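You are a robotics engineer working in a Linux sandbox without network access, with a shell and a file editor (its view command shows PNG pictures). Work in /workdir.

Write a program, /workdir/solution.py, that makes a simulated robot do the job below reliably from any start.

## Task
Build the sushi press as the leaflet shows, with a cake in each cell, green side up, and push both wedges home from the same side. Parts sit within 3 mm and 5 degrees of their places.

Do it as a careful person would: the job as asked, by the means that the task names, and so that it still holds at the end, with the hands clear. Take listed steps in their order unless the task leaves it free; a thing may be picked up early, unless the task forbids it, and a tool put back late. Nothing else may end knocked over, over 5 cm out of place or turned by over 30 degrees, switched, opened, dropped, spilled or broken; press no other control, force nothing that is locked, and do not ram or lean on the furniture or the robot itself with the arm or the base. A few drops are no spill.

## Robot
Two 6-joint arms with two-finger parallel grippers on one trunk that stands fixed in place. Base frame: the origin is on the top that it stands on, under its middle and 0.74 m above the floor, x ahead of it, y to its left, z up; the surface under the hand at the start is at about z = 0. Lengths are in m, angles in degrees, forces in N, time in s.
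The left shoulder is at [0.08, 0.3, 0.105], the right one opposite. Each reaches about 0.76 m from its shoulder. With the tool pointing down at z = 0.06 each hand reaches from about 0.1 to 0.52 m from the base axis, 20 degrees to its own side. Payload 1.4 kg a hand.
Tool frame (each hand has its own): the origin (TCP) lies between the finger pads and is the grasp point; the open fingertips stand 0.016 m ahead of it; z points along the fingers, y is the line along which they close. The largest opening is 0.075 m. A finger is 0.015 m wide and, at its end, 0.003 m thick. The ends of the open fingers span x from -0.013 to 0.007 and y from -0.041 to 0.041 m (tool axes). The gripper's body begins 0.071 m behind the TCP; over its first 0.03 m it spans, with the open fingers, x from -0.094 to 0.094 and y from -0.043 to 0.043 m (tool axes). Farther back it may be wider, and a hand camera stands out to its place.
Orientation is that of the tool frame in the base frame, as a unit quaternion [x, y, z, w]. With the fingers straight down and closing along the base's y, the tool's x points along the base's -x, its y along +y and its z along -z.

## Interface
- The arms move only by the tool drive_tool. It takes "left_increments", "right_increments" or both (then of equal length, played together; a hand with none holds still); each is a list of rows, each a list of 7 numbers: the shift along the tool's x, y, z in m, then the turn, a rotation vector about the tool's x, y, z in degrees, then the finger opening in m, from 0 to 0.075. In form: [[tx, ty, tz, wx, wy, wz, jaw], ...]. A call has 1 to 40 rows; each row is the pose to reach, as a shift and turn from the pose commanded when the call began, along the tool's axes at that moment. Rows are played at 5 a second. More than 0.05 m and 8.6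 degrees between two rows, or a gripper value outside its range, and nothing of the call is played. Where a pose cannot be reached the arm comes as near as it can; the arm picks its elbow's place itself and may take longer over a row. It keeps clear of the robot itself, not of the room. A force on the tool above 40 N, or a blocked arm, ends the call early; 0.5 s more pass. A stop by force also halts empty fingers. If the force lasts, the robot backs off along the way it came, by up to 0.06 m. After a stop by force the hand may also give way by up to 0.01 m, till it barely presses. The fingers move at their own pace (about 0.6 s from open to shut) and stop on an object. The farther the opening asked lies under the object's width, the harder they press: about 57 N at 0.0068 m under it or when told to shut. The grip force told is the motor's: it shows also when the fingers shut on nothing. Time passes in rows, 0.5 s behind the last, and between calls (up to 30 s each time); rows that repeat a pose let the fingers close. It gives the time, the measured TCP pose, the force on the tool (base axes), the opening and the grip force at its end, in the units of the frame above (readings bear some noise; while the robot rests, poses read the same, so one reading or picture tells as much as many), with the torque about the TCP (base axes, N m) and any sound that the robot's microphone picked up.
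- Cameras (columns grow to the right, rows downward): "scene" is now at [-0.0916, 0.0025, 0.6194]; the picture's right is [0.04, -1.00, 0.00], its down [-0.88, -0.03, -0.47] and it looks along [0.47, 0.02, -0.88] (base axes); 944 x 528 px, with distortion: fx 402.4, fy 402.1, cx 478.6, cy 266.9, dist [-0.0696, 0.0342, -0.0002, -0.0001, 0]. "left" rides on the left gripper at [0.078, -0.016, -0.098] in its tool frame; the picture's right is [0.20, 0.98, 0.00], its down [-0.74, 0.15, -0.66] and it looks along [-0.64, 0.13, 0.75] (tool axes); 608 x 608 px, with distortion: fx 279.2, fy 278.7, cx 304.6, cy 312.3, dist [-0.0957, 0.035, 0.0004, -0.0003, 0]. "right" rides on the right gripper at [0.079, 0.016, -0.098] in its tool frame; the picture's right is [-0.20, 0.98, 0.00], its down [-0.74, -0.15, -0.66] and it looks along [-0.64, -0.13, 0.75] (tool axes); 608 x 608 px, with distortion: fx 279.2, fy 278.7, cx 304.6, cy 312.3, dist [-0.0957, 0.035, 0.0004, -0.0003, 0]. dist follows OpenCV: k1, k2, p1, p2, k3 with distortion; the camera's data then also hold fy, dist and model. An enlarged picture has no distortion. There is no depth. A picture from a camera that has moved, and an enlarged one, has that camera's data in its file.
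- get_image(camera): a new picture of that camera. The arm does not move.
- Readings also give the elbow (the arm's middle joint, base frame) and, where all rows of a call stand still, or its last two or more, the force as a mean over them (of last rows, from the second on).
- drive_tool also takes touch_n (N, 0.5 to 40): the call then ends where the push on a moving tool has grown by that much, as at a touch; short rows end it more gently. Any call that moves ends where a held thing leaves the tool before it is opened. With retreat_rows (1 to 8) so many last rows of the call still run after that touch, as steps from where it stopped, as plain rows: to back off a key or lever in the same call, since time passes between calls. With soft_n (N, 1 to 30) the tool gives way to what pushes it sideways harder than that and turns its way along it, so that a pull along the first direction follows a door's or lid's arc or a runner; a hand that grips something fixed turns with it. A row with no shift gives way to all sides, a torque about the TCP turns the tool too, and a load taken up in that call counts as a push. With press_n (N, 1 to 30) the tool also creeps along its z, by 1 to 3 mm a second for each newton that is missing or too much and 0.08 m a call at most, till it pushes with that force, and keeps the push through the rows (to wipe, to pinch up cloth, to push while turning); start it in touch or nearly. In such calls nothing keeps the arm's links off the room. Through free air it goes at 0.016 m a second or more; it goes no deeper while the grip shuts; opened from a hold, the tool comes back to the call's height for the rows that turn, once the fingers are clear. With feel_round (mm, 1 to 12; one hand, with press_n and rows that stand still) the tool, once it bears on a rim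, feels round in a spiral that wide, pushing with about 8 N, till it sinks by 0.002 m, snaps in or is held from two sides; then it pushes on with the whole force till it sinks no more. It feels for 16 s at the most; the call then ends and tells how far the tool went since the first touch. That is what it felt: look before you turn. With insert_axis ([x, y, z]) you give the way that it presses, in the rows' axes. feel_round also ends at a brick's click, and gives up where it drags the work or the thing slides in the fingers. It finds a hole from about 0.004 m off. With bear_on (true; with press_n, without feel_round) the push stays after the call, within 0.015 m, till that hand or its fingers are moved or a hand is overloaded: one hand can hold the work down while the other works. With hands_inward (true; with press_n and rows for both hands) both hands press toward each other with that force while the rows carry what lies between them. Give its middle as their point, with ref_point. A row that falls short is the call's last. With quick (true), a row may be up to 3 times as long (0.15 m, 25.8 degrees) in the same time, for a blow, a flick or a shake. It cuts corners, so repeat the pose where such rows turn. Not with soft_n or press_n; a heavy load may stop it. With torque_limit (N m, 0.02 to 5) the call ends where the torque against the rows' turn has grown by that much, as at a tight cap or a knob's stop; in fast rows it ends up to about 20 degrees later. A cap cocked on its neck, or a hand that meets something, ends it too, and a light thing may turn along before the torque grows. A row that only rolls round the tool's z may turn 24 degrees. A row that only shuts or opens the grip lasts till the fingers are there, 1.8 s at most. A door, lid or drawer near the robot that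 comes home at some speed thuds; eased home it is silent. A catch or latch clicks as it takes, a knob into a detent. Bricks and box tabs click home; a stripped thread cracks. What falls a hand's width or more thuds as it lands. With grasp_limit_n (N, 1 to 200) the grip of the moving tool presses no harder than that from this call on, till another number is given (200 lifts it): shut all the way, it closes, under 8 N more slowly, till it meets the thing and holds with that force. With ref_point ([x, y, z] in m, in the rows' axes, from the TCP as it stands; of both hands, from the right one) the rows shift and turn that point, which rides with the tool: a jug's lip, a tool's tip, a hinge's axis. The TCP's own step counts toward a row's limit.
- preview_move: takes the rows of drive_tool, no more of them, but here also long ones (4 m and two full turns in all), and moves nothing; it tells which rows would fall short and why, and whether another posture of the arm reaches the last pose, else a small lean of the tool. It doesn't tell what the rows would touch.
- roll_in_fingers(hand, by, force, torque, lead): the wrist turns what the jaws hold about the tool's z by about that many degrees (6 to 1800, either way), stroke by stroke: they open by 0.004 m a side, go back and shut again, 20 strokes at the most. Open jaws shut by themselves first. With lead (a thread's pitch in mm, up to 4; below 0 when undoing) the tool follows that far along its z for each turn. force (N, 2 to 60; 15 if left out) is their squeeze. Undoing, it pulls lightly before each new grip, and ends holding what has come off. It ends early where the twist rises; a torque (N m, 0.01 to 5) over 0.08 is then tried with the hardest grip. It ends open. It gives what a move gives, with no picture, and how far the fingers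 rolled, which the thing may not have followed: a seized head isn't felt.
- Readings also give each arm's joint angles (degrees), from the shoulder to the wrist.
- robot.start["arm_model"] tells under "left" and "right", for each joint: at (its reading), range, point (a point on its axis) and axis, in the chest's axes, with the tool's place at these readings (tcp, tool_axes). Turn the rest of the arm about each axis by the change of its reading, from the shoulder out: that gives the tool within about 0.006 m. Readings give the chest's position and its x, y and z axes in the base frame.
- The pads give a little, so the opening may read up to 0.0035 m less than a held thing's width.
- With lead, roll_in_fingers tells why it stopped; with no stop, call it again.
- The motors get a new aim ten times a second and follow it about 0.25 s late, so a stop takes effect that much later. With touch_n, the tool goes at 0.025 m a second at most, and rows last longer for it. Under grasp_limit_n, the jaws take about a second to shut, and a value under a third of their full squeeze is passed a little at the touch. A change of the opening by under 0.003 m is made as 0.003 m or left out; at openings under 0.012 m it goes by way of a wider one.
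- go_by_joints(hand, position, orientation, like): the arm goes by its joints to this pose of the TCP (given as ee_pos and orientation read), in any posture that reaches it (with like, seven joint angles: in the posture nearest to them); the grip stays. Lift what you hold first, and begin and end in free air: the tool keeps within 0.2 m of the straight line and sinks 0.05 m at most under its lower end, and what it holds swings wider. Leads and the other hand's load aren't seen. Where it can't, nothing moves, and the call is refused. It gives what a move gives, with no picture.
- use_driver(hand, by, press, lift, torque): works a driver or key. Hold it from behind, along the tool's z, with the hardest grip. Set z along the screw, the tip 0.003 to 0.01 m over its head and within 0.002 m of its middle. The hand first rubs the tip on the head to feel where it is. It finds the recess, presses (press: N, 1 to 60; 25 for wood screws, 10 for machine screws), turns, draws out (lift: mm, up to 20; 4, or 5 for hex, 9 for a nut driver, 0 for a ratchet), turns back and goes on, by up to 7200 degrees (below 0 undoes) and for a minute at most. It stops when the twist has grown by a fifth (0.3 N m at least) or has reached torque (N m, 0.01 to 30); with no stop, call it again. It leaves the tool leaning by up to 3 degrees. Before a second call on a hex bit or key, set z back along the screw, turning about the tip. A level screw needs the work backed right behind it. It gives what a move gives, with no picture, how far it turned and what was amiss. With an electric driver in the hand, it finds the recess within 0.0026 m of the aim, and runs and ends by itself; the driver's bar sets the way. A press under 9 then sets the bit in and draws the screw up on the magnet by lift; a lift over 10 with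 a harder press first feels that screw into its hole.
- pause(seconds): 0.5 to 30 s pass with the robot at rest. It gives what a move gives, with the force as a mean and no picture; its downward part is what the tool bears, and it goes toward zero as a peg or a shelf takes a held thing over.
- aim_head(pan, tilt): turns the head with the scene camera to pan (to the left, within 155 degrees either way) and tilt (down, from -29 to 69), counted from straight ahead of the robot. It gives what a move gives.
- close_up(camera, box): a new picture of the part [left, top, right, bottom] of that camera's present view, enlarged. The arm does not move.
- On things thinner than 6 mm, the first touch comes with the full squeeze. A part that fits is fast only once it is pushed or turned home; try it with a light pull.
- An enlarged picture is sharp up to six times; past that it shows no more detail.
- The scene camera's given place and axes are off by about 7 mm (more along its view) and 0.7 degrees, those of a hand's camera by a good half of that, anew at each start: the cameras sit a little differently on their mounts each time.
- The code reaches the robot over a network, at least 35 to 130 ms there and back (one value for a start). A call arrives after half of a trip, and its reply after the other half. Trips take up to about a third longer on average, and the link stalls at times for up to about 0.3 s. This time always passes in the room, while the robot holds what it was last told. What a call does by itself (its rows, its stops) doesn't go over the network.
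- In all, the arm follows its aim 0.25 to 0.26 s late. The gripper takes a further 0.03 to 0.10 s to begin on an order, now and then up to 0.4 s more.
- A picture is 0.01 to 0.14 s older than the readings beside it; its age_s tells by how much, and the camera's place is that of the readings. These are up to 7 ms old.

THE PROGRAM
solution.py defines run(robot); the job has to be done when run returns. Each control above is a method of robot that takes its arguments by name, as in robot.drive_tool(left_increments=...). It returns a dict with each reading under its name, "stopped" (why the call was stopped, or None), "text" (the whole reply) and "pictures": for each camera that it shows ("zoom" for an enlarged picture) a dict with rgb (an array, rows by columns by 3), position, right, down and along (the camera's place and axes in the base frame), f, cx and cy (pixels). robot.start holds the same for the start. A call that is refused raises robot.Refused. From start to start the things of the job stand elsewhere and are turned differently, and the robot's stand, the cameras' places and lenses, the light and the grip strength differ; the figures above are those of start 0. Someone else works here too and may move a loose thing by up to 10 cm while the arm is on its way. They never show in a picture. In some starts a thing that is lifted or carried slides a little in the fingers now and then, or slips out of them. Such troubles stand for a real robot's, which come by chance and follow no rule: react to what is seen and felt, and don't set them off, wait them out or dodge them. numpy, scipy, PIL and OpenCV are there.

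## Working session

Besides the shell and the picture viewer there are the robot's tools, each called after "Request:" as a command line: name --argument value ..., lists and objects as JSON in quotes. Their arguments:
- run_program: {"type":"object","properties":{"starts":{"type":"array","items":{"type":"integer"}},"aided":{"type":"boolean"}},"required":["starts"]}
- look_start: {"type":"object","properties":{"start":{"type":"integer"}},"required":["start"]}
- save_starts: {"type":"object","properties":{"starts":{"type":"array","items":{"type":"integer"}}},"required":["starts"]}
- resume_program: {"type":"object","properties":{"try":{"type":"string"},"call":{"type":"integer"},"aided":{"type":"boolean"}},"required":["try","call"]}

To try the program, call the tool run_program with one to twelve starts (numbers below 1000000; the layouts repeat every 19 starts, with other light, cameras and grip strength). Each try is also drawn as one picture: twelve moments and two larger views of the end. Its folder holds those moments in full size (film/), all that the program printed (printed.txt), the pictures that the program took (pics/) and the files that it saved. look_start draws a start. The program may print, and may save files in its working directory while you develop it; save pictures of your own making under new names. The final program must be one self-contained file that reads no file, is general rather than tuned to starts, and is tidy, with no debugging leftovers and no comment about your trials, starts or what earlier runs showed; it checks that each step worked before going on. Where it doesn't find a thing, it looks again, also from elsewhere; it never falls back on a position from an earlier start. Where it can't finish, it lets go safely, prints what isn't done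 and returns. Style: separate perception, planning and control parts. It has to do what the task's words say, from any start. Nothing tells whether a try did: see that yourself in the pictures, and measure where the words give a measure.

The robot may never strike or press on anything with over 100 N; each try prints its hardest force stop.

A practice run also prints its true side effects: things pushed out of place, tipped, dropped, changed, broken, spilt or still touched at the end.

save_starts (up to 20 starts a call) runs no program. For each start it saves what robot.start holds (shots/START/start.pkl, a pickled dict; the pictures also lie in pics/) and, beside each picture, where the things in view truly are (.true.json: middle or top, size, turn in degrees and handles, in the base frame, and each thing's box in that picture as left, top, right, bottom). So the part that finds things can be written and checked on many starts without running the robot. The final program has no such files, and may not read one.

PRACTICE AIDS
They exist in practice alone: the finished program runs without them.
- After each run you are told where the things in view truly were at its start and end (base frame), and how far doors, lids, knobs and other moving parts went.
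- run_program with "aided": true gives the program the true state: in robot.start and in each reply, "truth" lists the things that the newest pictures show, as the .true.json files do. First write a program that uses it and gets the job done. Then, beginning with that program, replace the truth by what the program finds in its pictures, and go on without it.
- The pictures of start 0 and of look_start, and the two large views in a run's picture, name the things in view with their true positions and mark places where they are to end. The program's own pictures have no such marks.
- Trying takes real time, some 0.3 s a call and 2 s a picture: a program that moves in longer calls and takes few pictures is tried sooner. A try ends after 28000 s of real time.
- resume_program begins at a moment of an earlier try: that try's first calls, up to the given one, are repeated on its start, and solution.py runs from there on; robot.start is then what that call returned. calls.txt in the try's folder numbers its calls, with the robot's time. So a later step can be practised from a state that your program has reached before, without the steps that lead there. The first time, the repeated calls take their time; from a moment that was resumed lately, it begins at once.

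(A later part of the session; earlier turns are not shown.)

```bash
cd /workdir && cat src/50_space.py src/54_routes.py
```

```text
# ======================================================================================
# Planning: clearance and paths
# ======================================================================================
SIGHT = 30 * MM
CARRY_HEIGHT = 60 * MM


class Cloud:
    """Points that ride on a moving frame, the room that they need, and a ball round them."""

    def __init__(self, points, room=0.0):
        self.points, self.room = np.asarray(points, np.float32), room
        self.centre = (self.points.min(0) + self.points.max(0)) / 2
        self.radius = float(np.linalg.norm(self.points - self.centre, axis=1).max())


FINGER_CLOUDS = {sign: [Cloud(skin(shape.solids[:1], 4 * MM)), Cloud(skin(shape.solids[1:], 8 * MM), 1.5 * MM)]
                 for sign, shape in FINGERS.items()}
PALM_CLOUD, CAMERA_CLOUD = Cloud(skin(PALM.solids, 12 * MM), 3 * MM), Cloud(skin(CAMERA_BODY.solids, 8 * MM), 4 * MM)
LINK_CLOUDS = {k: Cloud(skin(shape.solids, 25 * MM), 6 * MM) for k, shape in LINKS.items() if k >= 2}


class Space:
    """Obstacles as convex solids. Gaps are measured to their faces' planes, so they err on the safe side."""

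    def __init__(self, nodes):
        most = max(node.shape.planes.shape[1] for node in nodes)
        stack = []
        for node in nodes:
            planes = node.shape.planes @ inverse(node.T)
            stack.append(np.concatenate([planes] + [planes[:, :1]] * (most - planes.shape[1]), 1))
        self.planes = np.concatenate(stack).transpose(1, 0, 2).astype(np.float32)

    def gap(self, clouds):
        """The least gap to clouds given as (pose, cloud), up to SIGHT."""
        centres = np.array([T[:3, :3] @ cloud.centre + T[:3, 3] for T, cloud in clouds], np.float32)
        rough = (self.planes[..., :3] @ centres.T + self.planes[..., 3:]).max(0)
        least = SIGHT
        for (T, cloud), gaps in zip(clouds, rough.T):
            near = np.nonzero(gaps < cloud.radius + cloud.room + least)[0]
            if len(near):
                planes = self.planes[:, near] @ T.astype(np.float32)
                least = min(least, float((planes[..., :3] @ cloud.points.T + planes[..., 3:]).max(0).min()) - cloud.room)
        return least


def hand_frames(T, jaw, mount):
    """Poses of the two fingers, the palm and the camera."""
    return T @ shift(y=jaw / 2), T @ shift(y=-jaw / 2), T, T @ mount


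def hand_nodes(T, jaw, mount):
    return [Node(*pair) for pair in zip(hand_frames(T, jaw, mount), (FINGERS[1], FINGERS[-1], PALM, CAMERA_BODY))]


def hand_clouds(T, jaw, mount):
    plus, minus, palm, camera = hand_frames(T, jaw, mount)
    return ([(plus, c) for c in FINGER_CLOUDS[1]] + [(minus, c) for c in FINGER_CLOUDS[-1]]
            + [(palm, PALM_CLOUD), (camera, CAMERA_CLOUD)])


def lowest(clouds):
    return min(float((cloud.points @ T[2, :3]).min() + T[2, 3]) for T, cloud in clouds)


OWN_LINKS = {k: Space([Node(np.eye(4), LINKS[k])]) for k in (0, 1)}
OWN_LINKS[2] = Space([Node(np.eye(4), Shape([block((-40, 190), both(45), (0, 95))]))])


class Mover:
    """One arm, with its jaws at some opening and perhaps a load, among obstacles."""

    def __init__(self, calibration, space, jaw, load=None):
        self.calibration, self.space, self.jaw, self.load = calibration, space, jaw, load
        self.mount = calibration.mount()

    def clouds(self, T):
        carried = [(T @ self.load[0], self.load[1])] if self.load else []
        return hand_clouds(T, self.jaw, self.mount) + carried

    def measure(self, q):
        """The least gap to the obstacles, to the arm itself, and the height of the hand's lowest point."""
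        links = self.calibration.links(q)
        clouds = self.clouds(links[-1])
        gap = self.space.gap(clouds + [(links[k], cloud) for k, cloud in LINK_CLOUDS.items()])
        own = SIGHT
        for k, space in OWN_LINKS.items():
            back = inverse(links[k])
            own = min(own, space.gap([(back @ T, cloud) for T, cloud in clouds]))
        return gap, own, lowest(clouds)

    def gap(self, q):
        if joint_margin(q) < 0.5 * DEG:
            return -1.0
        gap, own, _ = self.measure(q)
        return min(gap, own + 1 * MM)

    def is_free(self, q, margin):
        if joint_margin(q) < 1.5 * DEG:
            return False
        gap, own, height = self.measure(q)
        return gap >= margin and own >= 4 * MM and height >= CARRY_HEIGHT

    def straight(self, A, B, step=8 * MM):
        """Joint angles along the tool's straight way; None where that leaves the arm's range."""
        qs = self.calibration.rough_joints(np.array([A] + line(A, B, step, 3 * DEG)))
        if joint_margin(qs).min() < 0.5 * DEG or np.abs(np.diff(qs, axis=0)).max() > 15 * DEG:
            return None
        return qs

    def way_out(self, q, margin):
        """A short straight way from a tight spot into free air, as joint angles; None if there is none."""
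        if self.is_free(q, margin):
            return [q]
        T = self.calibration.links(q)[-1]
        home = unit((ARM_FOOT[self.calibration.side] - T[:3, 3]) * (1, 1, 0))
        tight = min(self.gap(q) - 0.7 * MM, 4 * MM)
        options = [(up + 0.8 * abs(back) + 0.9 * abs(front) + 0.0012 * lean, up, back, front, lean)
                   for up in (0, 0.015, 0.03, 0.05, 0.075, 0.1) for back in (0, 0.03, 0.07, 0.12, -0.04)
                   for front in (0, 0.04, 0.09) for lean in (0, 12, 25)]
        for _, up, back, front, lean in sorted(options)[1:]:
            end = pose(T[:3, 3] + up * Z + back * home - front * X, rotation(np.cross(Z, home) * lean * DEG) @ T[:3, :3])
            if self.is_free(self.calibration.rough_joints(end), margin):
                qs = self.straight(T, end)
                if qs is not None and all(self.gap(step) >= tight for step in qs[1:]):
                    return [q] + list(qs[1:])
        return None

    def sweeps_free(self, a, b, margin):
        count = math.ceil(travel(a, b) / (1.6 * margin))
        order = sorted(range(1, count), key=lambda i: -(i & -i))
        return all(self.is_free(a + (b - a) * i / count, margin) for i in order)

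    def connect(self, a, b, margin, tries=400):
        """A path between two free postures: straight in the joints, else by two random trees; shortened."""
        if self.sweeps_free(a, b, margin):
            return [a, b]
        rng = np.random.default_rng(1)
        trees = [[(a, None)], [(b, None)]]
        for attempt in range(tries):
            grown, other = trees[attempt % 2], trees[1 - attempt % 2]
            width = min(1.0, 0.3 + attempt / 60) * np.array([25, 30, 30, 35, 30, 40]) * DEG
            goal = np.clip(a + (b - a) * rng.random() + rng.normal(size=6) * width - np.array([0, 12, 0, 10, 0, 0]) * DEG,
                           JOINT_LOW + 3 * DEG, JOINT_HIGH - 3 * DEG)
            near = min(grown, key=lambda node: travel(node[0], goal))
            goal = near[0] + (goal - near[0]) * min(1.0, 0.25 / travel(near[0], goal))
            if not (self.is_free(goal, margin) and self.sweeps_free(near[0], goal, margin)):
                continue
            grown.append((goal, near))
            for mate in sorted(other, key=lambda node: travel(node[0], goal))[:2]:
                if self.sweeps_free(goal, mate[0], margin):
                    path = branch(grown[-1])[::-1] + branch(mate)
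                    return self.shorten(path if attempt % 2 == 0 else path[::-1], margin, rng)
        return None

    def shorten(self, path, margin, rng):
        for _ in range(25):
            i, j = sorted(rng.choice(len(path) - 1, 2, replace=False))
            a, b = (path[k] + (path[k + 1] - path[k]) * rng.random() for k in (i, j))
            if self.sweeps_free(a, b, margin):
                path = path[:i + 1] + [a, b] + path[j + 1:]
        return path

    def path(self, a, b, margins):
        """Joint angles from one posture to another, out of and into tight spots; None if no way is found."""
        for margin in margins:
            leave, enter = self.way_out(a, margin), self.way_out(b, margin)
            middle = leave and enter and self.connect(leave[-1], enter[-1], margin)
            if middle:
                return leave[:-1] + middle + enter[-2::-1]
        return None

    def viewpoints(self, target, reaches, hiders, count):
        """Free postures in which the hand's camera sees a point, above the fingers in its picture."""
        rng = np.random.default_rng(2)
        angles = rng.uniform((-180, 125, -180), (180, 178, 180), (3000, 3))
        cameras = np.tile(np.eye(4), (len(angles), 1, 1))
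        cameras[:, :3, :3] = Rotation.from_euler('ZYZ', angles, degrees=True).as_matrix()
        cameras[:, :3, 3] = target - cameras[:, :3, 2] * rng.uniform(*reaches, (len(angles), 1))
        qs = self.calibration.rough_joints(cameras @ turn(X, -20 * DEG) @ inverse(self.mount))
        fit = joint_margin(qs) > 6 * DEG
        return list(itertools.islice((q for q, T in zip(qs[fit], cameras[fit])
                                      if in_sight(T[:3, 3], target[None], hiders, 0.0)[0] and self.is_free(q, 26 * MM)), count))


def travel(a, b):
    """About how far the hand's farthest point goes between two postures."""
    return float(np.linalg.norm((b - a) * (0.5, 0.45, 0.4, 0.27, 0.2, 0.16))) + 1e-9


def branch(node):
    return [node[0]] + (branch(node[1]) if node[1] else [])


# ======================================================================================
# Planning: the route of a part into its slot
# ======================================================================================
PARKED = {side: np.array([115 * s, 5, 5, 75, 0, 0]) * DEG for side, s in zip(SIDES, (1, -1))}
TIGHTEST, STEEPEST, FIRST_LIFT, RELAY_PRICE = 0.8 * MM, 62 * DEG, 15 * MM, 4.0
TAKING_CLEARANCES = (1.3, 2.5, 4, 6, 9, 13)
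HAND_CORNERS = np.vstack([FINGERS[1].corners, FINGERS[-1].corners, PALM.corners, [(0.1, 0, -0.1)]])


def arm_nodes(calibration, q, jaw):
    links = calibration.links(q)
    return [Node(links[k], shape) for k, shape in LINKS.items()] + hand_nodes(links[-1], jaw, calibration.mount())


def tightness(gap):
    return 3 * max(0.0, 1 - gap / (6 * MM)) ** 2 if gap >= TIGHTEST else math.inf


def hand_bottom(T):
    return (T[..., 2, :3] @ HAND_CORNERS.T).min(-1) + T[..., 2, 3]


def strain(calibration, poses, *shifts):
    """A price for tool poses, and the same shifted, by their lean and how near they bring the joints to their ends."""
    lean = np.arccos(np.clip(-poses[:, 2, 2], -1, 1))
    price, upright = np.full(len(poses), np.inf), lean < STEEPEST
    margin = np.min([joint_margin(calibration.rough_joints(pose(offset) @ poses[upright]))
                     for offset in (np.zeros(3),) + shifts], axis=0)
    price[upright] = np.where(margin > 2.5 * DEG, np.maximum(10 * DEG - margin, 0) / (4 * DEG), np.inf)
    return price + (lean / (50 * DEG)) ** 2


def finite_order(prices):
    order = np.argsort(prices, kind='stable')
    return order[np.isfinite(prices[order])]


class Visit:
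    """A stop of a hand at a part: the part's pose, the jaws' opening, and the shift that takes the open hand clear."""

    def __init__(self, side, grip, part, jaw, away, cost):
        self.side, self.grip, self.part, self.jaw, self.away, self.cost = side, grip, part, jaw, away, cost
        self.T, self.drop = part @ grip.T, None


class Router:
    """Chooses the arm and the grip that bring one part into a slot, if need be by way of a rest on the table."""

    def __init__(self, world, calibrations, body, slot):
        self.world, self.calibrations, self.body, self.slot = world, calibrations, body, slot
        self.grips, self.grip_poses = grips_of(body.kind)
        self.grip_costs = np.array([grip.cost for grip in self.grips])
        self.spaces = {side: Space(world.obstacles(without=body) + arm_nodes(calibrations[other], PARKED[other], WIDEST))
                       for side, other in (SIDES, SIDES[::-1])}
        self.way = world.base.T[:3, :3] @ slot.way
        self.seat_strains = {side: np.min([strain(calibrations[side], T @ self.grip_poses, (slot.clear - slot.drops[0]) * self.way)
                                           for T in slot.poses(world.base, slot.drops[0])], axis=0) for side in SIDES}
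        self.seats, self.onwards = {}, {}

    def visit(self, side, grip, part, clearances, care=0.4):
        """The best way for the open hand to and from a part; None if there is none. Care weighs the gap to the part."""
        calibration, T, options = self.calibrations[side], part @ grip.T, []
        q = calibration.rough_joints(T)
        for clearance in clearances:
            jaw = min(grip.width + 2 * clearance * MM, WIDEST)
            own = grip.own_gap(jaw, calibration.mount())
            if own < TIGHTEST:
                continue
            mover = Mover(calibration, self.spaces[side], jaw)
            gap = mover.gap(q)
            if gap < TIGHTEST:
                break
            options.append((care * tightness(own) + tightness(gap) - 0.01 * clearance, care * tightness(own), gap, mover))
            if own > 8 * MM:
                break
        if not options:
            return None
        _, price, gap, mover = min(options, key=lambda option: option[0])
        height = max(apply(part, self.body.shape.corners)[:, 2].max() - hand_bottom(T) + 12 * MM, 25 * MM)
        best = None
        for away in (height * Z, min(height / -T[2, 2], 70 * MM) * -T[:3, 2]):
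            least = min([gap] + [mover.gap(calibration.rough_joints(moved(T, share * away))) for share in (1, 0.6, 0.3)])
            if price + tightness(least) < (best.cost - 0.2 if best else math.inf):
                best = Visit(side, grip, part, mover.jaw, away, price + tightness(least))
            if least > gap - 0.5 * MM:
                break
        return best

    def take(self, side, grip, part):
        return self.visit(side, grip, part, TAKING_CLEARANCES, 1.0)

    def seat(self, side, grip):
        """The best way to let the part go in its slot, priced with the arm's strain; None if there is none."""
        if (side, grip) not in self.seats:
            calibration, slot, best = self.calibrations[side], self.slot, None
            shut = Mover(calibration, self.spaces[side], grip.width)
            for drop in slot.drops:
                for part in slot.poses(self.world.base, drop):
                    T, out = part @ grip.T, (slot.clear - drop) * self.way
                    price = strain(calibration, T[None], out)[0] + (drop - slot.drops[0]) / (5 * MM)
                    visit = price < (best.cost if best else math.inf) and self.visit(side, grip, part, (1.8, 3, 5))
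                    if visit:
                        coming = min(shut.gap(calibration.rough_joints(moved(T, share * out))) for share in (1, 0.5))
                        visit.cost, visit.drop = visit.cost + price + tightness(coming + 1 * MM), drop
                        best = visit if visit.cost < (best.cost if best else math.inf) else best
            self.seats[side, grip] = best
        return self.seats[side, grip]

    def take_strains(self, side, part):
        poses = part @ self.grip_poses
        above = hand_bottom(poses) > apply(part, self.body.shape.corners)[:, 2].min()
        return np.where(above, strain(self.calibrations[side], poses, FIRST_LIFT * Z) + self.grip_costs, np.inf)

    def direct(self, part, patience=60):
        """The price and the first visit of the best route with no rest between."""
        rough = np.array([self.take_strains(side, part) for side in SIDES])
        total = rough + [self.seat_strains[side] for side in SIDES]
        best, chosen = math.inf, None
        for k, i in zip(*np.unravel_index(finite_order(total.ravel()), total.shape)):
            if total[k, i] > best - 0.5 or patience < 0:
                break
            patience -= 1 if chosen else 0.1
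            take = self.take(SIDES[k], self.grips[i], part)
            seat = take and total[k, i] + take.cost < best and self.seat(SIDES[k], self.grips[i])
            if seat and rough[k, i] + take.cost + seat.cost < best:
                best, chosen = rough[k, i] + take.cost + seat.cost, take
        return best, chosen

    def _room(self, points):
        """How far points are from everything on the table."""
        cell, corner = 5 * MM, self.world.zone()[:, 0]
        free = np.zeros(np.ceil(np.ptp(self.world.zone(), axis=1) / cell).astype(int), np.uint8)
        free[1:-1, 1:-1] = 1
        feet = [Node(pose(foot), LINKS[0]) for foot in ARM_FOOT.values()]
        for node in self.world.obstacles(without=self.body)[1:] + feet:
            for solid in node.shape.solids:
                outline = np.round((apply(node.T, solid.corners)[:, :2] - corner) / cell).astype(np.int32)
                cv2.fillConvexPoly(free, cv2.convexHull(np.ascontiguousarray(outline[:, ::-1])), 0)
        cells = np.clip(np.round((points[..., :2] - corner) / cell).astype(int), 0, np.array(free.shape) - 1)
        return cv2.distanceTransform(free, cv2.DIST_L2, 3)[cells[..., 0], cells[..., 1]] * cell

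    def relays(self):
        """Poses in which the part could rest on the bare table, their prices, and a guess at the price from there on."""
        shape, (low, high) = self.body.shape, self.world.zone()[1]
        spots = [(x, y, 0) for x in np.arange(0.09, 0.5, 0.035) for y in np.arange(low + 0.12, high - 0.1, 0.05)]
        places = np.array([pose(spot) @ turn(Z, yaw) for spot in spots for yaw in np.arange(0, 360, 30) * DEG])
        poses, prices, onwards = [], [], []
        for rest, turns in RESTS[self.body.kind]:
            T = lying(self.body.kind, rest)
            size = np.ptp(apply(T, shape.corners), axis=0)
            outline = apply(T, shape.face_points[:60]) @ np.swapaxes(places[:, :3, :3], 1, 2) + places[:, None, :3, 3]
            room = self._room(outline).min(1)
            here, room = places[room > 18 * MM] @ T, room[room > 18 * MM]
            onward = self._onward_guess(T, here)
            remote = np.linalg.norm(here[:, :2, 3] - (0.19, self.world.home[1] / 2), axis=1)
            stranded = 16 + 10 * turns + 15 * remote
            for flip in symmetries(self.body.kind):
                poses.append(here @ flip)
                prices.append(RELAY_PRICE + 0.25 * size[2] / size[:2].min() + 2 * np.maximum(1 - room / (45 * MM), 0) + 3 * remote)
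                onwards.append(np.minimum(onward, stranded))
        poses, prices = np.concatenate(poses), np.concatenate(prices)
        for T in self.body.rested:
            alike = np.abs((poses[:, :3, :3] * T[:3, :3]).sum(1)).min(1) > math.cos(40 * DEG)
            prices = prices + 8 * (alike & (np.linalg.norm(poses[:, :3, 3] - T[:3, 3], axis=1) < 0.08))
        return poses, prices, np.concatenate(onwards)

    def _onward_guess(self, rest, parts):
        """For parts that all lie as `rest` does: the price of the direct route, were nothing in the way of taking them."""
        held, guess = rest @ self.grip_poses, np.full(len(parts), np.inf)
        usable = (hand_bottom(held) > 1.5 * MM) & (-held[:, 2, 2] > math.cos(STEEPEST))
        for side in SIDES:
            served = set()
            for i in finite_order(np.where(usable, self.grip_costs + self.seat_strains[side], np.inf))[:150]:
                grip = self.grips[i]
                if grip.attitude not in served and self.seat(side, grip):
                    served.add(grip.attitude)
                    price = grip.cost + self.seat(side, grip).cost
                    guess = np.minimum(guess, price + strain(self.calibrations[side], parts @ grip.T, 30 * MM * Z))
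        return guess

    def relay_guesses(self, side, grip):
        poses, prices, onwards = self.relays
        usable = np.nonzero(poses[:, 2, :3] @ grip.T[:3, 2] < -math.cos(STEEPEST))[0]
        tools, guesses = poses[usable] @ grip.T, np.full(len(poses), np.inf)
        guesses[usable] = np.where(hand_bottom(tools) > TIGHTEST, strain(self.calibrations[side], tools, 30 * MM * Z), np.inf)
        return guesses + prices + onwards

    def relay(self, side, grip, patience=8):
        """The price from here on and the visit that sets the held part down best."""
        poses, _, onwards = self.relays
        guesses, best, chosen = self.relay_guesses(side, grip), math.inf, None
        for j in finite_order(guesses):
            if guesses[j] > best - 1.5 or patience < 0:
                break
            patience -= 1 if chosen else 0.2
            put = self.visit(side, grip, poses[j], (1.8, 3, 5, 8))
            if put:
                if j not in self.onwards:
                    self.onwards[j] = min(self.direct(poses[j], 10)[0], onwards[j] + 5)
                price = guesses[j] - onwards[j] + put.cost + self.onwards[j]
                if price < best:
                    best, chosen = price, put
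        return best, chosen

    def by_relay(self):
        """The price and the first visit of the best route that has a rest between."""
        options, best, chosen = [], math.inf, None
        for side in SIDES:
            rough, served = self.take_strains(side, self.body.T), {}
            for i in finite_order(rough)[:400]:
                grip = self.grips[i]
                known = served.get(grip.attitude, (math.inf,))[0]
                take = rough[i] < known - 0.5 and self.take(side, grip, self.body.T)
                if take and rough[i] + take.cost < known:
                    served[grip.attitude] = rough[i] + take.cost, take
            options += [(price + self.relay_guesses(side, take.grip).min(initial=math.inf), price, take)
                        for price, take in served.values()]
        for guess, price, take in sorted(options, key=lambda option: option[0])[:5]:
            if guess < best - 1.5:
                total = price + self.relay(take.side, take.grip)[0]
                best, chosen = (total, take) if total < best else (best, chosen)
        return best, chosen

    def improvise(self):
        """For a part that no listed grip takes well: varies the grips, skewing them too, till one has room."""
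        rng, part, ranked = np.random.default_rng(0), self.body.T, []
        upright = [grip for grip in self.grips if (part @ grip.T)[2, 2] < -0.45]
        for scale, count in ((1.7, 1500), (1, 250), (0.7, 200), (0.5, 200), (0.3, 150), (0.2, 150)):
            parents = [(side, grip) for _, side, grip in ranked[:12]] or list(itertools.product(SIDES, upright))
            for i in rng.integers(len(parents), size=count):
                side, grip = parents[i][0], parents[i][1].varied(rng, scale)
                ranked.append((self._shortfall(side, grip), side, grip))
            ranked.sort(key=lambda entry: entry[0])
        takes = [(price, self.take(side, grip, part)) for price, side, grip in ranked[:30] if price < math.inf]
        return min(((price + take.cost, take) for price, take in takes if take), key=lambda t: t[0], default=(0, None))[1]

    def _shortfall(self, side, grip):
        """The price of taking the part with a grip, which goes on rising where the hand would collide."""
        calibration, T = self.calibrations[side], self.body.T @ grip.T
        price = grip.cost + strain(calibration, T[None], 2 * FIRST_LIFT * Z)[0]
        for clearance in TAKING_CLEARANCES if price < math.inf else ():
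            jaw = min(grip.width + 2 * clearance * MM, WIDEST)
            if grip.own_gap(jaw, calibration.mount()) > 2 * MM:
                gap = Mover(calibration, self.spaces[side], jaw).gap(calibration.rough_joints(T))
                return price + 2 * tightness(max(gap, TIGHTEST)) + max(TIGHTEST - gap, 0) / (0.4 * MM)
        return math.inf

    def guess(self):
        """A quick guess at the price of the route."""
        return min([3 * RELAY_PRICE] + [(self.take_strains(side, self.body.T) + self.seat_strains[side]).min() for side in SIDES])

    def next_visit(self, side, grip):
        """Where the held part goes: into the slot or, if that is too hard with this grip, onto the table."""
        seat = self.seat(side, grip)
        if seat and seat.cost < 2.5 * RELAY_PRICE:
            return seat
        price, put = self.relay(side, grip)
        return seat if seat and seat.cost < price else put


def choose_part(world, calibrations, slot):
    """The router of the loose part that is best for the slot, and the visit that takes it; None if none can be taken."""
    bodies = [body for body in world.loose() if body.kind == slot.kind]
    slots = [slot] + [s for s in world.slots if s.kind == slot.kind and s is not slot and not s.body]
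    routers = [[Router(world, calibrations, body, s) for s in slots] for body in bodies]
    guesses = [[router.guess() for router in row] for row in routers]
    order = sorted(itertools.permutations(range(len(bodies))), key=lambda p: sum(guesses[i][k] for k, i in enumerate(p)))
    for router in dict.fromkeys(routers[p[0]][0] for p in order if p):
        price, visit = router.direct(router.body.T)
        if price > 2.5 * RELAY_PRICE:
            price, visit = min((price, visit), router.by_relay(), key=lambda route: route[0])
        if visit is None or visit.cost > 3.5:
            rival = router.improvise()
            visit = rival if rival and (visit is None or rival.cost < visit.cost - 1) else visit
        if visit:
            return router, visit
    return None
```

```bash
cd /workdir && cat src/40_kinematics.py dev/tail.py dev/show.sh dev/off.py dev/ed.py; cat dev/t3.py
```

```text
# ======================================================================================
# Planning: arm kinematics
# ======================================================================================
SIDES = ('left', 'right')
ARM_FOOT = {'left': np.array([0.06, 0.3, 0.105]), 'right': np.array([0.06, -0.3, 0.105])}
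SHOULDER, UPPER_ARM, FOREARM, WRIST = 0.02, 0.264, (0.245, 0.06), 0.074
TOOL_IN_WRIST = pose((0.1663, 0, -0.044), np.array([[0, 0, 1.0], [0, 1, 0], [-1, 0, 0]]))
JOINT_AXES = (Z, Y, Y, Y, Z, X)
JOINT_OFFSETS = np.array([[0, 0, 0], [SHOULDER, 0, 0], [0, 0, UPPER_ARM], [FOREARM[0], 0, FOREARM[1]],
                          [WRIST, 0, 0], [0, 0, 0]])
JOINT_LOW = np.array([-146, -88, -70, -88, -88, -118]) * DEG
JOINT_HIGH = np.array([146, 118, 85, 88, 88, 118]) * DEG


def link_poses(side, q):
    """Poses of the six links and, last, of the tool."""
    T, poses = pose(ARM_FOOT[side]), []
    for offset, axis, angle in zip(JOINT_OFFSETS, JOINT_AXES, q):
        T = T @ pose(offset, rotation(axis * angle))
        poses.append(T)
    return poses + [T @ TOOL_IN_WRIST]


def tool_pose(side, q):
    return link_poses(side, q)[-1]


def joint_angles(side, T):
    """The elbow-up joint angles of tool poses, whatever their limits; NaN where a pose is too far."""
    W = T @ inverse(TOOL_IN_WRIST)
    px, py, pz = np.moveaxis(W[..., :3, 3] - ARM_FOOT[side], -1, 0)
    yaw = np.arctan2(py, px)
    c, s = np.cos(yaw)[..., None], np.sin(yaw)[..., None]
    ahead, aside = c * W[..., 0, :3] + s * W[..., 1, :3], c * W[..., 1, :3] - s * W[..., 0, :3]
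    swing = np.arcsin(np.clip(aside[..., 0], -1, 1))
    pitch = np.arctan2(-W[..., 2, 0], ahead[..., 0])
    roll = np.arctan2(-aside[..., 2], aside[..., 1])
    r = np.hypot(px, py) - SHOULDER - WRIST * np.cos(pitch)
    h = pz + WRIST * np.sin(pitch)
    fore, reach = math.hypot(*FOREARM), np.hypot(r, h)
    cosine = (UPPER_ARM ** 2 + reach ** 2 - fore ** 2) / (2 * UPPER_ARM * np.maximum(reach, 1e-6))
    lean = np.arctan2(r, h) - np.arccos(np.where(np.abs(cosine) < 1, cosine, np.nan))
    dip = np.arctan2(UPPER_ARM * np.cos(lean) - h, r - UPPER_ARM * np.sin(lean)) + math.atan2(FOREARM[1], FOREARM[0])
    return np.stack([yaw, lean, dip - lean, pitch - dip, swing, roll], -1)


def joint_margin(q):
    return np.nan_to_num(np.minimum(q - JOINT_LOW, JOINT_HIGH - q).min(-1), nan=-1.0)


class Calibration:
    """Where an arm truly is for given joint readings, learnt from what its camera sees (a Kalman filter).

    The state holds the joints' zero errors, the foot's pose error, the camera's mounting error and the joints' sag.
    """
    DEVIATIONS = np.r_[[1.6 * DEG] * 6, [7 * MM] * 3, [0.8 * DEG] * 3, [3 * MM] * 3, [0.35 * DEG] * 3, [0.12 * DEG] * 3]
    MASSES = ((1, (0, 0, 0.13), 1.0), (2, (0.125, 0, 0.05), 0.9), (3, (0.06, 0, 0.02), 0.75), (5, (0.09, 0, -0.015), 0.75))
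    MOUNT = slice(12, 18)

    def __init__(self, side, mount):
        self.side, self.told_mount = side, mount
        self.state, self.covariance = np.zeros(21), np.diag(self.DEVIATIONS ** 2)
        self.rest, self.rest_at = np.zeros(6), np.zeros(6)

    def _foot(self, state):
        return pose(ARM_FOOT[self.side]) @ from_twist(state[6:12]) @ pose(-ARM_FOOT[self.side])

    def _loads(self, q):
        links = link_poses(self.side, q)
        outward = links[0][:3, 0]
        return np.array([sum(9.81 * mass * (apply(links[k], centre) - links[j][:3, 3]) @ outward
                             for k, centre, mass in self.MASSES if k >= j) for j in (1, 2, 3)]) - (5, 5, 0)

    def _model(self, q, state, loads):
        return self._foot(state) @ tool_pose(self.side, q + state[:6] + np.r_[0, state[18:] * loads, 0, 0])

    def mount(self):
        return self.told_mount @ from_twist(self.state[self.MOUNT])

    def tool(self, q):
        """The true tool pose. What the model left unexplained at the last picture counts near that posture."""
        near = math.exp(-(np.linalg.norm(q - self.rest_at) / (25 * DEG)) ** 2)
        return self._model(q, self.state, self._loads(q)) @ from_twist(near * self.rest)

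    def links(self, q):
        foot = self._foot(self.state)
        return [foot @ T for T in link_poses(self.side, q + self.state[:6])]

    def rough_joints(self, T):
        return joint_angles(self.side, inverse(self._foot(self.state)) @ T) - self.state[:6]

    def joints(self, T):
        q = goal = self.rough_joints(T)
        for _ in range(2):
            if np.isfinite(q).all():
                q = q + np.nan_to_num(goal - self.rough_joints(self.tool(q)))
        return q

    def _camera(self, q):
        """The camera's pose by the model, its derivative by the state, and its covariance."""
        loads = self._loads(q)

        def at(state):
            return self._model(q, state, loads) @ self.told_mount @ from_twist(state[self.MOUNT])
        C = at(self.state)
        H = np.column_stack([to_twist(inverse(C) @ at(self.state + 1e-5 * e)) / 1e-5 for e in np.eye(21)])
        return C, H, H @ self.covariance @ H.T + spread(0.8, 0.2)

    def expected_camera(self, q):
        C, _, S = self._camera(q)
        return C, S

    def learn(self, q, camera, covariance):
        """Takes in the camera's pose and covariance as fitted with the expected camera for a prior."""
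        C, H, S = self._camera(q)
        gain = self.covariance @ H.T @ np.linalg.inv(S)
        self.state = self.state + gain @ to_twist(inverse(C) @ camera)
        self.covariance = self.covariance - gain @ (S - covariance) @ gain.T + np.diag((0.02 * self.DEVIATIONS) ** 2)
        self.pin(q, camera)

    def pin(self, q, camera):
        self.rest_at = q
        self.rest = to_twist(inverse(self._model(q, self.state, self._loads(q))) @ camera @ inverse(self.mount()))

    def learn_mount(self, mount, covariance):
        H = np.eye(21)[self.MOUNT]
        gain = self.covariance @ H.T @ np.linalg.inv(H @ self.covariance @ H.T + covariance)
        self.state = self.state + gain @ to_twist(inverse(self.mount()) @ mount)
        self.covariance = self.covariance - gain @ H @ self.covariance


# ---------------- dev harness ----------------
import pickle,time,traceback,sys,os
np.set_printoptions(precision=1,suppress=True,linewidth=200)
_log=open('dev.txt','w'); _t0=time.time(); _n=[0]; _job=[None]; _truth=[[]]; _pic=[0]
_NAMES={'sushi press base':'base','long mould wall':'long wall','thick end wall':'end wall','thin divider':'divider','knotweed sushi cake':'cake','pressing lid':'lid','cross bar':'bar','wedge':'wedge','sushi mould board':'mould board','sushi cake board':'cake board'}
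def L(*a):
    print('%4.0f %4.0f #%d'%(time.time()-_t0,_job[0].rig.readings.get('time_s',0) if _job[0] else 0,_n[0]),*a,file=_log,flush=True)
def _tw(T): return to_twist(T)/np.r_[[MM]*3,[DEG]*3]
class _Robot:
    def __init__(s,r):
        s.r=r; s.start=r.start; s.Refused=r.Refused; s.f=None if os.environ.get('REPLAY') else open('calls.pkl','wb'); s.save('start',{},r.start); _truth[0]=r.start.get('truth',[])
    def save(s,name,kw,rep):
        if s.f is None: return
        rep=dict(rep); rep['pictures']={k:dict(p,rgb=cv2.imencode('.png',np.ascontiguousarray(p['rgb']),[cv2.IMWRITE_PNG_COMPRESSION,1])[1]) for k,p in (rep.get('pictures') or {}).items()}
        pickle.dump((name,kw,rep),s.f); s.f.flush()
    def __getattr__(s,name):
        def f(**kw):
            rep=getattr(s.r,name)(**kw); _n[0]+=1; s.save(name,kw,rep)
            if rep.get('truth'): _truth[0]=rep['truth']
            if name=='drive_tool':
                side='left' if 'left_increments' in kw else 'right'
                snd=[l for l in rep.get('text','').split('\n') if 'sound' in l.lower() or 'heard' in l.lower()]
                if rep['stopped'] or snd or 'touch_n' in kw or 'short' in rep.get('text',''): L('      drive',side,len(kw[side+'_increments']),np.array(kw[side+'_increments'][-1][:3])/MM,{k:v for k,v in kw.items() if 'incr' not in k},'F',np.array(rep[side+'_contact_force']),'w %.1f'%(rep[side+'_gripper_width']/MM),(rep['stopped'] or '')[:70],snd or '','SHORT' if 'short' in rep.get('text','') else '')
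            return rep
        return f
def _err(b):
    ts=[t for t in _truth[0] if _NAMES.get(t['name'])==b.kind]
    if not ts: return ''
    t=min(ts,key=lambda t:np.linalg.norm(b.middle()-t['centre']))
    return 'err %s yaw %.0f/%.0f tilt %.0f/%.0f'%((b.middle()-t['centre'])/MM,math.atan2(b.T[1,0],b.T[0,0])/DEG,t['yaw'],math.acos(min(1,b.T[2,2]))/DEG,t['tilt'])
def _draw(views,bodies,tag):
    for view in views:
        im=np.ascontiguousarray((255*(view.rgb[...,::-1]/255)**.75).astype(np.uint8))
        for b in bodies:
            if not view.shows(b): continue
            t=Trace(view,b,_job[0].world.bodies,most=500)
            for u in view.project(apply(b.T,t.points)): cv2.circle(im,tuple(np.round(u*16).astype(int)),12,(255,0,0) if b.carrier is not view.camera else (0,0,255),-1,cv2.LINE_AA,4)
        cv2.putText(im,'%d %s'%(_n[0],tag),(4,16),0,.55,(0,255,255),2)
        os.makedirs('ov',exist_ok=True); _pic[0]+=1; cv2.imwrite('ov/%03d_%03d_%s.jpg'%(_n[0],_pic[0],tag),im)
def _wrap(cls,name,after=None,before=None):
    f=getattr(cls,name)
    def g(s,*a,**k):
        c=before(s,*a,**k) if before else None
        r=f(s,*a,**k)
        if after: after(s,r,c,*a,**k)
        return r
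    setattr(cls,name,g)
_last=[None]; _views=[]
_locate=locate
def locate(*a,**k):
    r=_locate(*a,**k); _last[0]='%.2f/%d'%r[:2]; return r
_wrap(Eyes,'hand_view',lambda s,r,c,*a,**k:_views.append(r) or _views.__delitem__(slice(0,-5)))
_wrap(Eyes,'scene_view',lambda s,r,c,*a,**k:_views.append(r) or _views.__delitem__(slice(0,-5)))
def _a(s,r,c,arm,views,without=None):
    L('    press',arm.side,r,_last[0],'cam moved',_tw(inverse(c)@arm.camera.T),'mount',arm.calibration.state[12:15]/MM,'sd',np.sqrt(np.diag(arm.calibration.covariance)[12:15])/MM)
    if without is None: _draw(views,s.world.bodies,'press')
_wrap(Eyes,'fit_press',_a,lambda s,arm,*a,**k:arm.camera.T)
def _a(s,r,c,arm,view):
    P=inverse(arm.tool()@PAD); L('    held',r,_last[0],'moved',_tw(P@arm.held.T@inverse(P@c)),'w %.1f'%(arm.width()/MM),_err(arm.held))
    if sys._getframe(2).f_code.co_name!='look_at_held' or not r: _draw([view],[arm.held],'held')
_wrap(Eyes,'fit_held',_a,lambda s,arm,view:arm.held.T)
def _a(s,r,c,arm,body):
    L('    loose',body.kind,r,_last[0],'moved',_tw(inverse(c[0])@body.T),'cam',_tw(inverse(c[1])@arm.camera.T),_err(body)); _draw(_views[-1:],s.world.bodies,'loose')
_wrap(Eyes,'fit_loose',_a,lambda s,arm,body:(body.T,arm.camera.T))
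def _a(s,r,c,arm,slot,fall):
    o,a=slot.offset(s.world.base,slot.body); L('    seated',r,_last[0],o/MM,'%.1f deg'%(a/DEG),_err(slot.body)); _draw(_views[-1:],s.world.bodies,'seated')
_wrap(Eyes,'fit_seated',_a)
_wrap(Eyes,'check_press',lambda s,r,c,*a:L('    check',r,_last[0],_tw(inverse(c)@s.world.base.T)),lambda s,*a:s.world.base.T)
def _a(s,r,c,*a):
    L('  survey: missing',s.world.missing(COUNTS),'cam',_tw(inverse(s.scene_prior.mean)@s.scene.T))
    for b in s.world.bodies: L('      %-11s q%.2f'%(b.kind,b.quality),b.middle()/MM,'tilt %.0f'%(math.acos(min(1,b.T[2,2]))/DEG),_err(b))
    _draw(_views[-5:],s.world.bodies,'survey')
_wrap(Eyes,'survey',_a)
_wrap(Eyes,'search_missing',lambda s,r,c,arm:(L('    sweep missing',s.world.missing(RESTS)),_draw([r],s.world.bodies,'sweep')))
_wrap(Eyes,'find_again',lambda s,r,c,arm,b:(L('    find again',b in s.world.bodies,b.middle()/MM,_err(b)),_draw(_views[-1:],s.world.bodies,'again')))
def _v(v): return v and '%s w%.0f tilt %.0f %s jaw %.0f g%.1f c%.1f drop %s at %s'%(v.side,v.grip.width/MM,math.acos(min(1,-v.T[2,2]))/DEG,'cam-low' if v.T[2,0]<-.1 else 'cam-high' if v.T[2,0]>.1 else '',v.jaw/MM,getattr(v.grip,'cost',0),v.cost,v.drop,v.T[:3,3]/MM)
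_choose=choose_part
def choose_part(w,c,slot):
    r=_choose(w,c,slot); L('PICK',slot.name,r and _v(r[1]),r and (r[1].grip.askew/DEG if r[1].grip.askew.any() else '')); return r
_wrap(Router,'next_visit',lambda s,r,c,*a:L('PUT',_v(r)))
_wrap(Arm,'feel_to',lambda s,r,c,T,f:L('    feel_to left %.1f'%(r/MM),(s.tool()[:3,3]-T[:3,3])/MM,'%.1f deg'%(distance(s.tool(),T)[1]/DEG)))
_wrap(Arm,'set_jaw',lambda s,r,c,jaw,**k:k and L('    shut',k,'w %.1f'%(s.width()/MM),'N',s.rig.readings[s.side+'_gripper_force']))
_wrap(Job,'__init__',lambda s,r,c,*a:_job.__setitem__(0,s))
import io
class _P(pickle.Pickler):
    def persistent_id(s,o):
        if isinstance(o,Shape): return next(k for k,v in SHAPES.items() if v is o)
        if isinstance(o,_Robot): return '@robot'
        if isinstance(o,type) and globals().get(o.__name__) is o: return '@'+o.__name__
        if isinstance(o,np.ndarray) and o.dtype==np.uint8 and o.ndim==3: return ('rgb',o.shape)
def _unsnap(data,robot):
    class U(pickle.Unpickler):
        def persistent_load(s,k):
            return np.broadcast_to(np.uint8(0),k[1]) if isinstance(k,tuple) else robot if k=='@robot' else globals()[k[1:]] if k[0]=='@' else SHAPES[k]
    return U(io.BytesIO(data)).load()
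def _snap(tag,*extra):
    b=io.BytesIO(); _P(b).dump((_job[0],extra,_truth[0]))
    with open('snaps.pkl','ab') as f: pickle.dump((_n[0],tag,b.getvalue()),f)
def _snaps(d):
    f=open(d+'/snaps.pkl','rb'); out=[]
    while True:
        try: out.append(pickle.load(f))
        except EOFError: return out
_SNAP=[True]
for _name in ('fit_loose','find_again','fit_seated','fit_held','fit_press'):
    _wrap(Eyes,_name,None,lambda s,arm,*a,_name=_name,**k:_SNAP[0] and _snap(_name,arm,*[x for x in a if not isinstance(x,(View,list))]))
for _name in ('pick','put'):
    _wrap(Job,_name,None,lambda s,*a,_name=_name:_SNAP[0] and _snap(_name,*a))
_print=print
def print(*a,**k):
    _print(*a,**k)
    if not k: L('!!',*a)
_run=run; _Job=Job
def run(robot):
    global Job
    robot=_Robot(robot)
    if robot.start['time_s']>0:
        d,n=open('/workdir/dev/resume.txt').read().split(); _n[0]=int(n)
        job=_unsnap([x for x in _snaps(d) if x[0]==int(n) and x[1] in('pick','put')][0][2],robot)[0]; _job[0]=job
        Job=lambda robot:job; _Job.prepare=lambda s:None
        if os.path.exists('/workdir/dev/patch.py'): exec(open('/workdir/dev/patch.py').read(),globals(),dict(job=job))
    try: _run(robot)
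    except Exception: print(traceback.format_exc()[-1500:])
    L('end')
#!/bin/bash
# compact view of a run's log: show.sh run [from-call] [to-call]
f=$(ls -d /workdir/runs/$1*|head -1)/dev.txt; [ -n "$4" ] && f=$(ls -d /workdir/runs/$1*$4|head -1)/dev.txt
awk -v a=${2:-0} -v b=${3:-99999} '{n=substr($3,2)+0; if(n>=a&&n<=b) print}' $f | grep -vE " q[01]\.[0-9][0-9] " | sed -E "s/^ *[0-9]+ +[0-9]+ //; s/ +/ /g; s/\[ /[/g; s/ \]/]/g; s/\. / /g; s/\.\]/]/g; s/\{'touch_n': ([0-9]+)\.0\}/T\1/; s/ mount .*//; s/-0 /0 /g; s/-0\]/0]/g" | cut -c1-${W:-170}
# offline access to the snapshots of a run with the present code
import sys,os,glob,pickle; sys.path.insert(0,'/workdir')
os.environ['REPLAY']='1'; os.makedirs('/tmp/off',exist_ok=True); os.system('rm -rf /tmp/off/ov'); os.chdir('/tmp/off')
for f in sorted(glob.glob('/workdir/src/*.py'))+['/workdir/dev/tail.py']: exec(compile(open(f).read(),f,'exec'))
from dev.pics import *; from dev.tile import tile
_SNAP[0]=False; _log=sys.stdout
class Fake:
    def __init__(s,calls): s.calls=calls
    def close_up(s,**kw):
        _n[0]+=1; c=s.calls[_n[0]-s.first]; assert c[0]=='close_up',c[0]
        return dict(c[2],pictures={'zoom':pic(c)})
    class Refused(Exception): pass
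def states(run,tags,pick=lambda n:True,start=''):
    d=sorted(glob.glob('/workdir/runs/%s*%s'%(run,start)))[0]; calls=load(run,start); fake=Fake(calls); sn=_snaps(d)
    fake.first=sn[0][0] if calls[0][2]['time_s']>0 else 0
    for n,tag,data in sn:
        if tag in tags.split() and pick(n):
            job,extra,truth=_unsnap(data,fake); _job[0]=job; _truth[0]=truth; _n[0]=n-(tag in('fit_held','fit_press'))
            yield n,tag,job,extra
def show(files,cols=4,scale=.62): cv2.imwrite('/workdir/dev/a.png',tile([cv2.imread(f) for f in files],cols,scale))
def sub(path,*pairs):
    path='/workdir/'+path; s=open(path).read()
    for a,b in zip(pairs[::2],pairs[1::2]):
        assert s.count(a)==1,(path,s.count(a),a)
        s=s.replace(a,b)
    open(path,'w').write(s)
def between(path,a,b,new):
    path='/workdir/'+path; s=open(path).read(); i=s.index(a); j=s.index(b,i) if b else len(s)
    open(path,'w').write(s[:i]+new+s[j:])
exec(open('/workdir/dev/off.py').read())
data=[]
for n,tag,job,(arm,body) in states('012','fit_loose',lambda n:n in(346,355,376,395,400,426,435)):
    w=job.world; e=job.eyes; view=e.hand_view(arm,body.corners(),22*MM)
    t=min([t for t in _truth[0] if 'cake' in t['name'] and 'board' not in t['name']],key=lambda t:np.linalg.norm(body.middle()-t['centre']))
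    data.append((view,body,lying('cake',UPRIGHT,np.array(t['centre'])*(1,1,0)+(0,0,t['centre'][2]-.015-.0022),math.atan2(body.T[1,0],body.T[0,0]))))
def test(pitch,r,L,rx,ry,rz,N,ph):
    ang=(np.arange(N)+ph)*2*math.pi/N
    sh=Shape([block(both(rx),both(ry),(0,rz),RICE)]+[prism([(k*pitch+r*math.cos(a),29.8-r+r*math.sin(a)) for a in ang],both(L),GREEN) for k in range(-2,3)],2*MM)
    out=[];dz=[]
    for view,body,T in data:
        body.shape=sh; body.T=T
        out.append(_locate([(view,body)],[body],Prior(body,body.level_spread((3,3,2),(.5,.5,2))),3)[0]); dz.append((body.T[2,3]-T[2,3])/MM)
    _print(pitch,r,L,rx,ry,rz,N,ph,len(sh.points),np.round(np.array(out)*100),'%.3f'%np.mean(out),np.array(dz))
test(8.6,4.25,24,22,24.3,23,12,.5)
test(8.6,4.25,24,22,24.3,23,12,0)
test(8.6,4.35,24,22,24.3,23,8,.5)
test(8.6,4.25,23.6,22,24.3,23,12,.5)
test(8.6,4.25,24,21.6,23.8,23,12,.5)
test(8.6,4.25,24,22,24.3,22,12,.5)
test(8.6,4.25,24,22,24.3,24,12,.5)
test(8.6,4.1,24,22,24.3,23,12,.5)
test(8.5,4.2,23.6,21.8,24,23,12,.5)
```

View /workdir/start0/pics/000_scene.png

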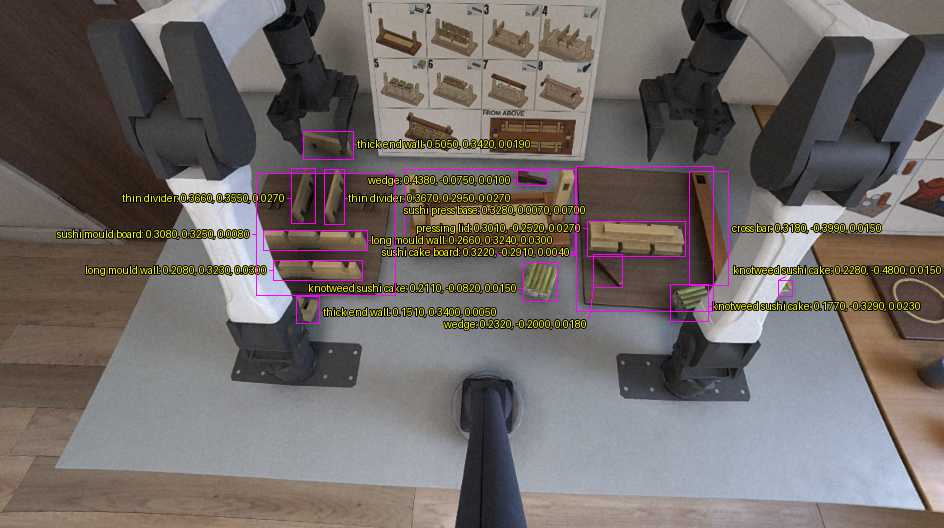

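```bash
cd /workdir && ls runs/ && ls runs/012* && dev/show.sh 012 330 460 | head -120
```

```text
002_start3
003_start10
004_start3
005_start6
006_start6
007_start6
008_start6
009_start0
010_start1
011_start1
012_start1
calls.pkl
calls.txt
dev.txt
film
film.png
ov
pics
printed.txt
snaps.pkl
solution.py
#330 drive left 4 [3.7 -0.4 16.1] T4 F [0.6 -1 0.7] w 5.3 
#330 feel_to left 1.4 [1 0.9 -0.1] 0.2 deg
#331 held True 0.74/133 moved [-0.2 0.1 0.3 0.1 -0.1 -0.1] w 5.3 err [3.2 -1.2 -7.7] yaw -180/0 tilt 0/2
#331 press left True 0.52/985 cam moved [0 -0.3 0 -0.1 0 0.1]
#332 drive left 2 [0.5 -0.5 -0.6] T8 F [0 0 -0.3] w 5.3 
#332 feel_to left 1.2 [0.9 0.7 -0.3] 0.2 deg
#333 drive left 5 [7.8 -1.8 24.5] T8 F [0.1 -0.3 0.2] w 5.3 
#333 feel_to left 3.9 [1.1 0.7 3.6] 0.3 deg
#336 press left True 0.58/1220 cam moved [0.7 0.9 0.6 0.1 0.1 -0.1]
#336 seated True 0.79/135 [0.2 1 -0.6] 0.3 deg err [1.2 -2.3 -3.3] yaw -180/0 tilt 0/0
#336 PICK middle cake right w45 tilt 15 cam-low jaw 63 g1.0 c0.0 drop None at [237.7 -379.6 43.1] 
#342 loose cake False 0.01/276 moved [-1.3 0.1 0.3 0 -0.2 -0.1] cam [-0.7 -0.6 0.1 -0.1 0 0.1] err [-98.1 -9.8 -0.7] yaw 112/-62 tilt 1/0
#343 find again False [239.9 -379.8 22.3] err [-98.1 -9.8 -0.7] yaw 112/-62 tilt 1/0
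#343 PICK middle cake right w45 tilt 15 cam-low jaw 63 g0.7 c0.0 drop None at [86.2 -151.3 33.1] 
#347 loose cake False 0.16/347 moved [2.5 -7.2 -5.9 -0.7 -0.2 -1.4] cam [-0.8 -0.8 0.3 0 0 0] err [2.9 0.8 -6] yaw 127/-53 tilt 1/0
#348 find again False [90.9 -144.2 9] err [2.9 0.8 -6] yaw 127/-53 tilt 1/0
#348 PICK middle cake left w45 tilt 15 cam-low jaw 63 g0.5 c0.0 drop None at [213.3 47.2 29.5] 
#356 loose cake True 0.61/301 moved [-1.2 -2 -0.5 -0.6 0.7 0.1] cam [-0.2 2.9 -3 0 0 -0.1] err [0.3 -0.6 -1.3] yaw 142/142 tilt 0/0
#358 drive left 5 [6.5 -1.2 24.1] T4 F [-0.2 0.7 1.6] w 63.0 
#358 feel_to left 1.1 [-0.1 -0.4 1] 0.4 deg
#359 drive left 2 [1 -0.2 3.9] T4 F [0.2 0.2 0.9] w 63.0 
#359 feel_to left 0.9 [-0.6 -0.4 0.6] 0.3 deg
#362 shut {'grasp_limit_n': 4.5} w 38.9 N 2.9
#364 !! middle cake: the fingers did not close on the cake as they should.
#373 check True 0.62/5905 [0 0 0 0 0 0]
#373 survey: missing {} cam [-0.5 -1.3 -3 -0.3 0.5 -0.3]
#373 PICK middle cake right w45 tilt 15 cam-low jaw 63 g1.0 c0.0 drop None at [337.2 -376.5 43.6] 
#377 loose cake True 0.62/268 moved [0.7 -3.6 -0.4 -0.3 1 -0.2] cam [-0.9 2.6 -3.5 -0.1 -0.4 -0.4] err [3.4 -2.8 -0.9] yaw 119/-62 tilt 0/0
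#379 drive right 4 [5.7 0.1 20.2] T4 F [0.7 -0.7 0.9] w 63.4 
#379 feel_to left 1.8 [-0.6 -0.5 1.7] 0.3 deg
#380 drive right 2 [1.1 0 4.1] T4 F [-1.2 0.7 0.7] w 63.4 
#380 feel_to left 2.2 [0.3 -0.1 2.2] 0.3 deg
#382 shut {'grasp_limit_n': 4.5} w 39.6 N 2.9
#384 !! middle cake: the fingers did not close on the cake as they should.
#392 check True 0.62/5905 [0 0 0 0 0 0]
#392 survey: missing {} cam [-0.5 -1.3 -3 -0.3 0.5 -0.3]
#392 PICK middle cake right w45 tilt 15 cam-low jaw 63 g0.7 c0.0 drop None at [85.2 -150.1 32.8] 
#396 loose cake False 0.18/152 moved [1.8 -6.8 -4.1 -0.6 -1 -0.5] cam [-0.6 -0.2 -0.1 -0.1 0.1 0.1] err [2.3 1 -4.5] yaw 127/-53 tilt 1/0
#397 find again False [90.3 -144 10.5] err [2.3 1 -4.5] yaw 127/-53 tilt 1/0
#397 PICK middle cake right w45 tilt 15 cam-low jaw 63 g1.0 c0.0 drop None at [339.6 -373.7 43.2] 
#401 loose cake True 0.66/275 moved [-1.3 -0.6 0.2 -0.2 -0.1 0.6] cam [0.8 0.5 -0.3 0.1 -0.1 -0.1] err [3.5 -2.6 -0.7] yaw 120/-61 tilt 1/0
#403 drive right 4 [5.8 0.1 20.2] T4 F [1.1 0.6 0] w 63.4 
#403 feel_to left 1.0 [0.1 -0.1 -1] 0.3 deg
#404 drive right 2 [1.1 0 3.7] T4 F [-0.1 0.9 -0.1] w 63.4 
#404 feel_to left 0.5 [-0.4 0 -0.1] 0.2 deg
#408 shut {'grasp_limit_n': 4.5} w 31.0 N 6.5
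#410 !! middle cake: the fingers did not close on the cake as they should.
#418 check True 0.62/5905 [0 0 0 0 0 0]
#418 survey: missing {} cam [-0.5 -1.3 -3 -0.3 0.5 -0.3]
#418 PICK middle cake right w45 tilt 16 cam-low jaw 63 g1.0 c0.0 drop None at [340.7 -374.6 43.3] 
#422 loose cake False 0.12/267 moved [2.9 -1.6 -0.3 -0.6 0.6 0.4] cam [-0.4 -0.3 0.4 0 0 0.1] err [3.4 1.7 -1] yaw 120/-61 tilt 1/0
#423 find again False [342.4 -370.3 22] err [3.4 1.7 -1] yaw 120/-61 tilt 1/0
#423 PICK middle cake right w45 tilt 15 cam-low jaw 63 g0.7 c0.0 drop None at [86.7 -151.7 33] 
#427 loose cake False 0.15/348 moved [4.5 -6.3 -4.2 -2.2 -0.9 -0.2] cam [-0.1 -0.3 0.1 0 -0.1 0] err [1.4 1 -4.4] yaw 127/-53 tilt 2/0
#428 find again False [89.4 -144 10.6] err [1.4 1 -4.4] yaw 127/-53 tilt 2/0
#428 PICK middle cake left w45 tilt 15 cam-low jaw 63 g0.5 c0.0 drop None at [215.4 48.6 28.9] 
#436 loose cake False 0.06/189 moved [-1.6 8.7 -4 1.8 -2.7 -0.4] cam [0.9 0.3 0.2 0 0.1 0] err [-3.9 -7.5 -5.4] yaw 142/142 tilt 3/0
#437 find again False [212.1 40.5 9.6] err [-3.9 -7.5 -5.4] yaw 142/142 tilt 3/0
#446 check True 0.62/5905 [0 0 0 0 0 0]
#446 survey: missing {} cam [-0.5 -1.3 -3 -0.3 0.5 -0.3]
#446 PICK middle cake right w45 tilt 15 cam-low jaw 63 g1.0 c0.0 drop None at [340.1 -380.6 43.7] 
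#450 loose cake False 0.10/245 moved [0.9 -7 -2.3 -1.8 2 -0.9] cam [-0.2 -0.3 0.2 0 -0.1 0] err [7.4 -2.9 -2.6] yaw 120/-61 tilt 2/0
#451 find again False [346.4 -374.9 20.4] err [7.4 -2.9 -2.6] yaw 120/-61 tilt 2/0
#454 !! Not in place: middle cake, left cake, right cake, lid, bar, left wedge, right wedge.
#454 end
```

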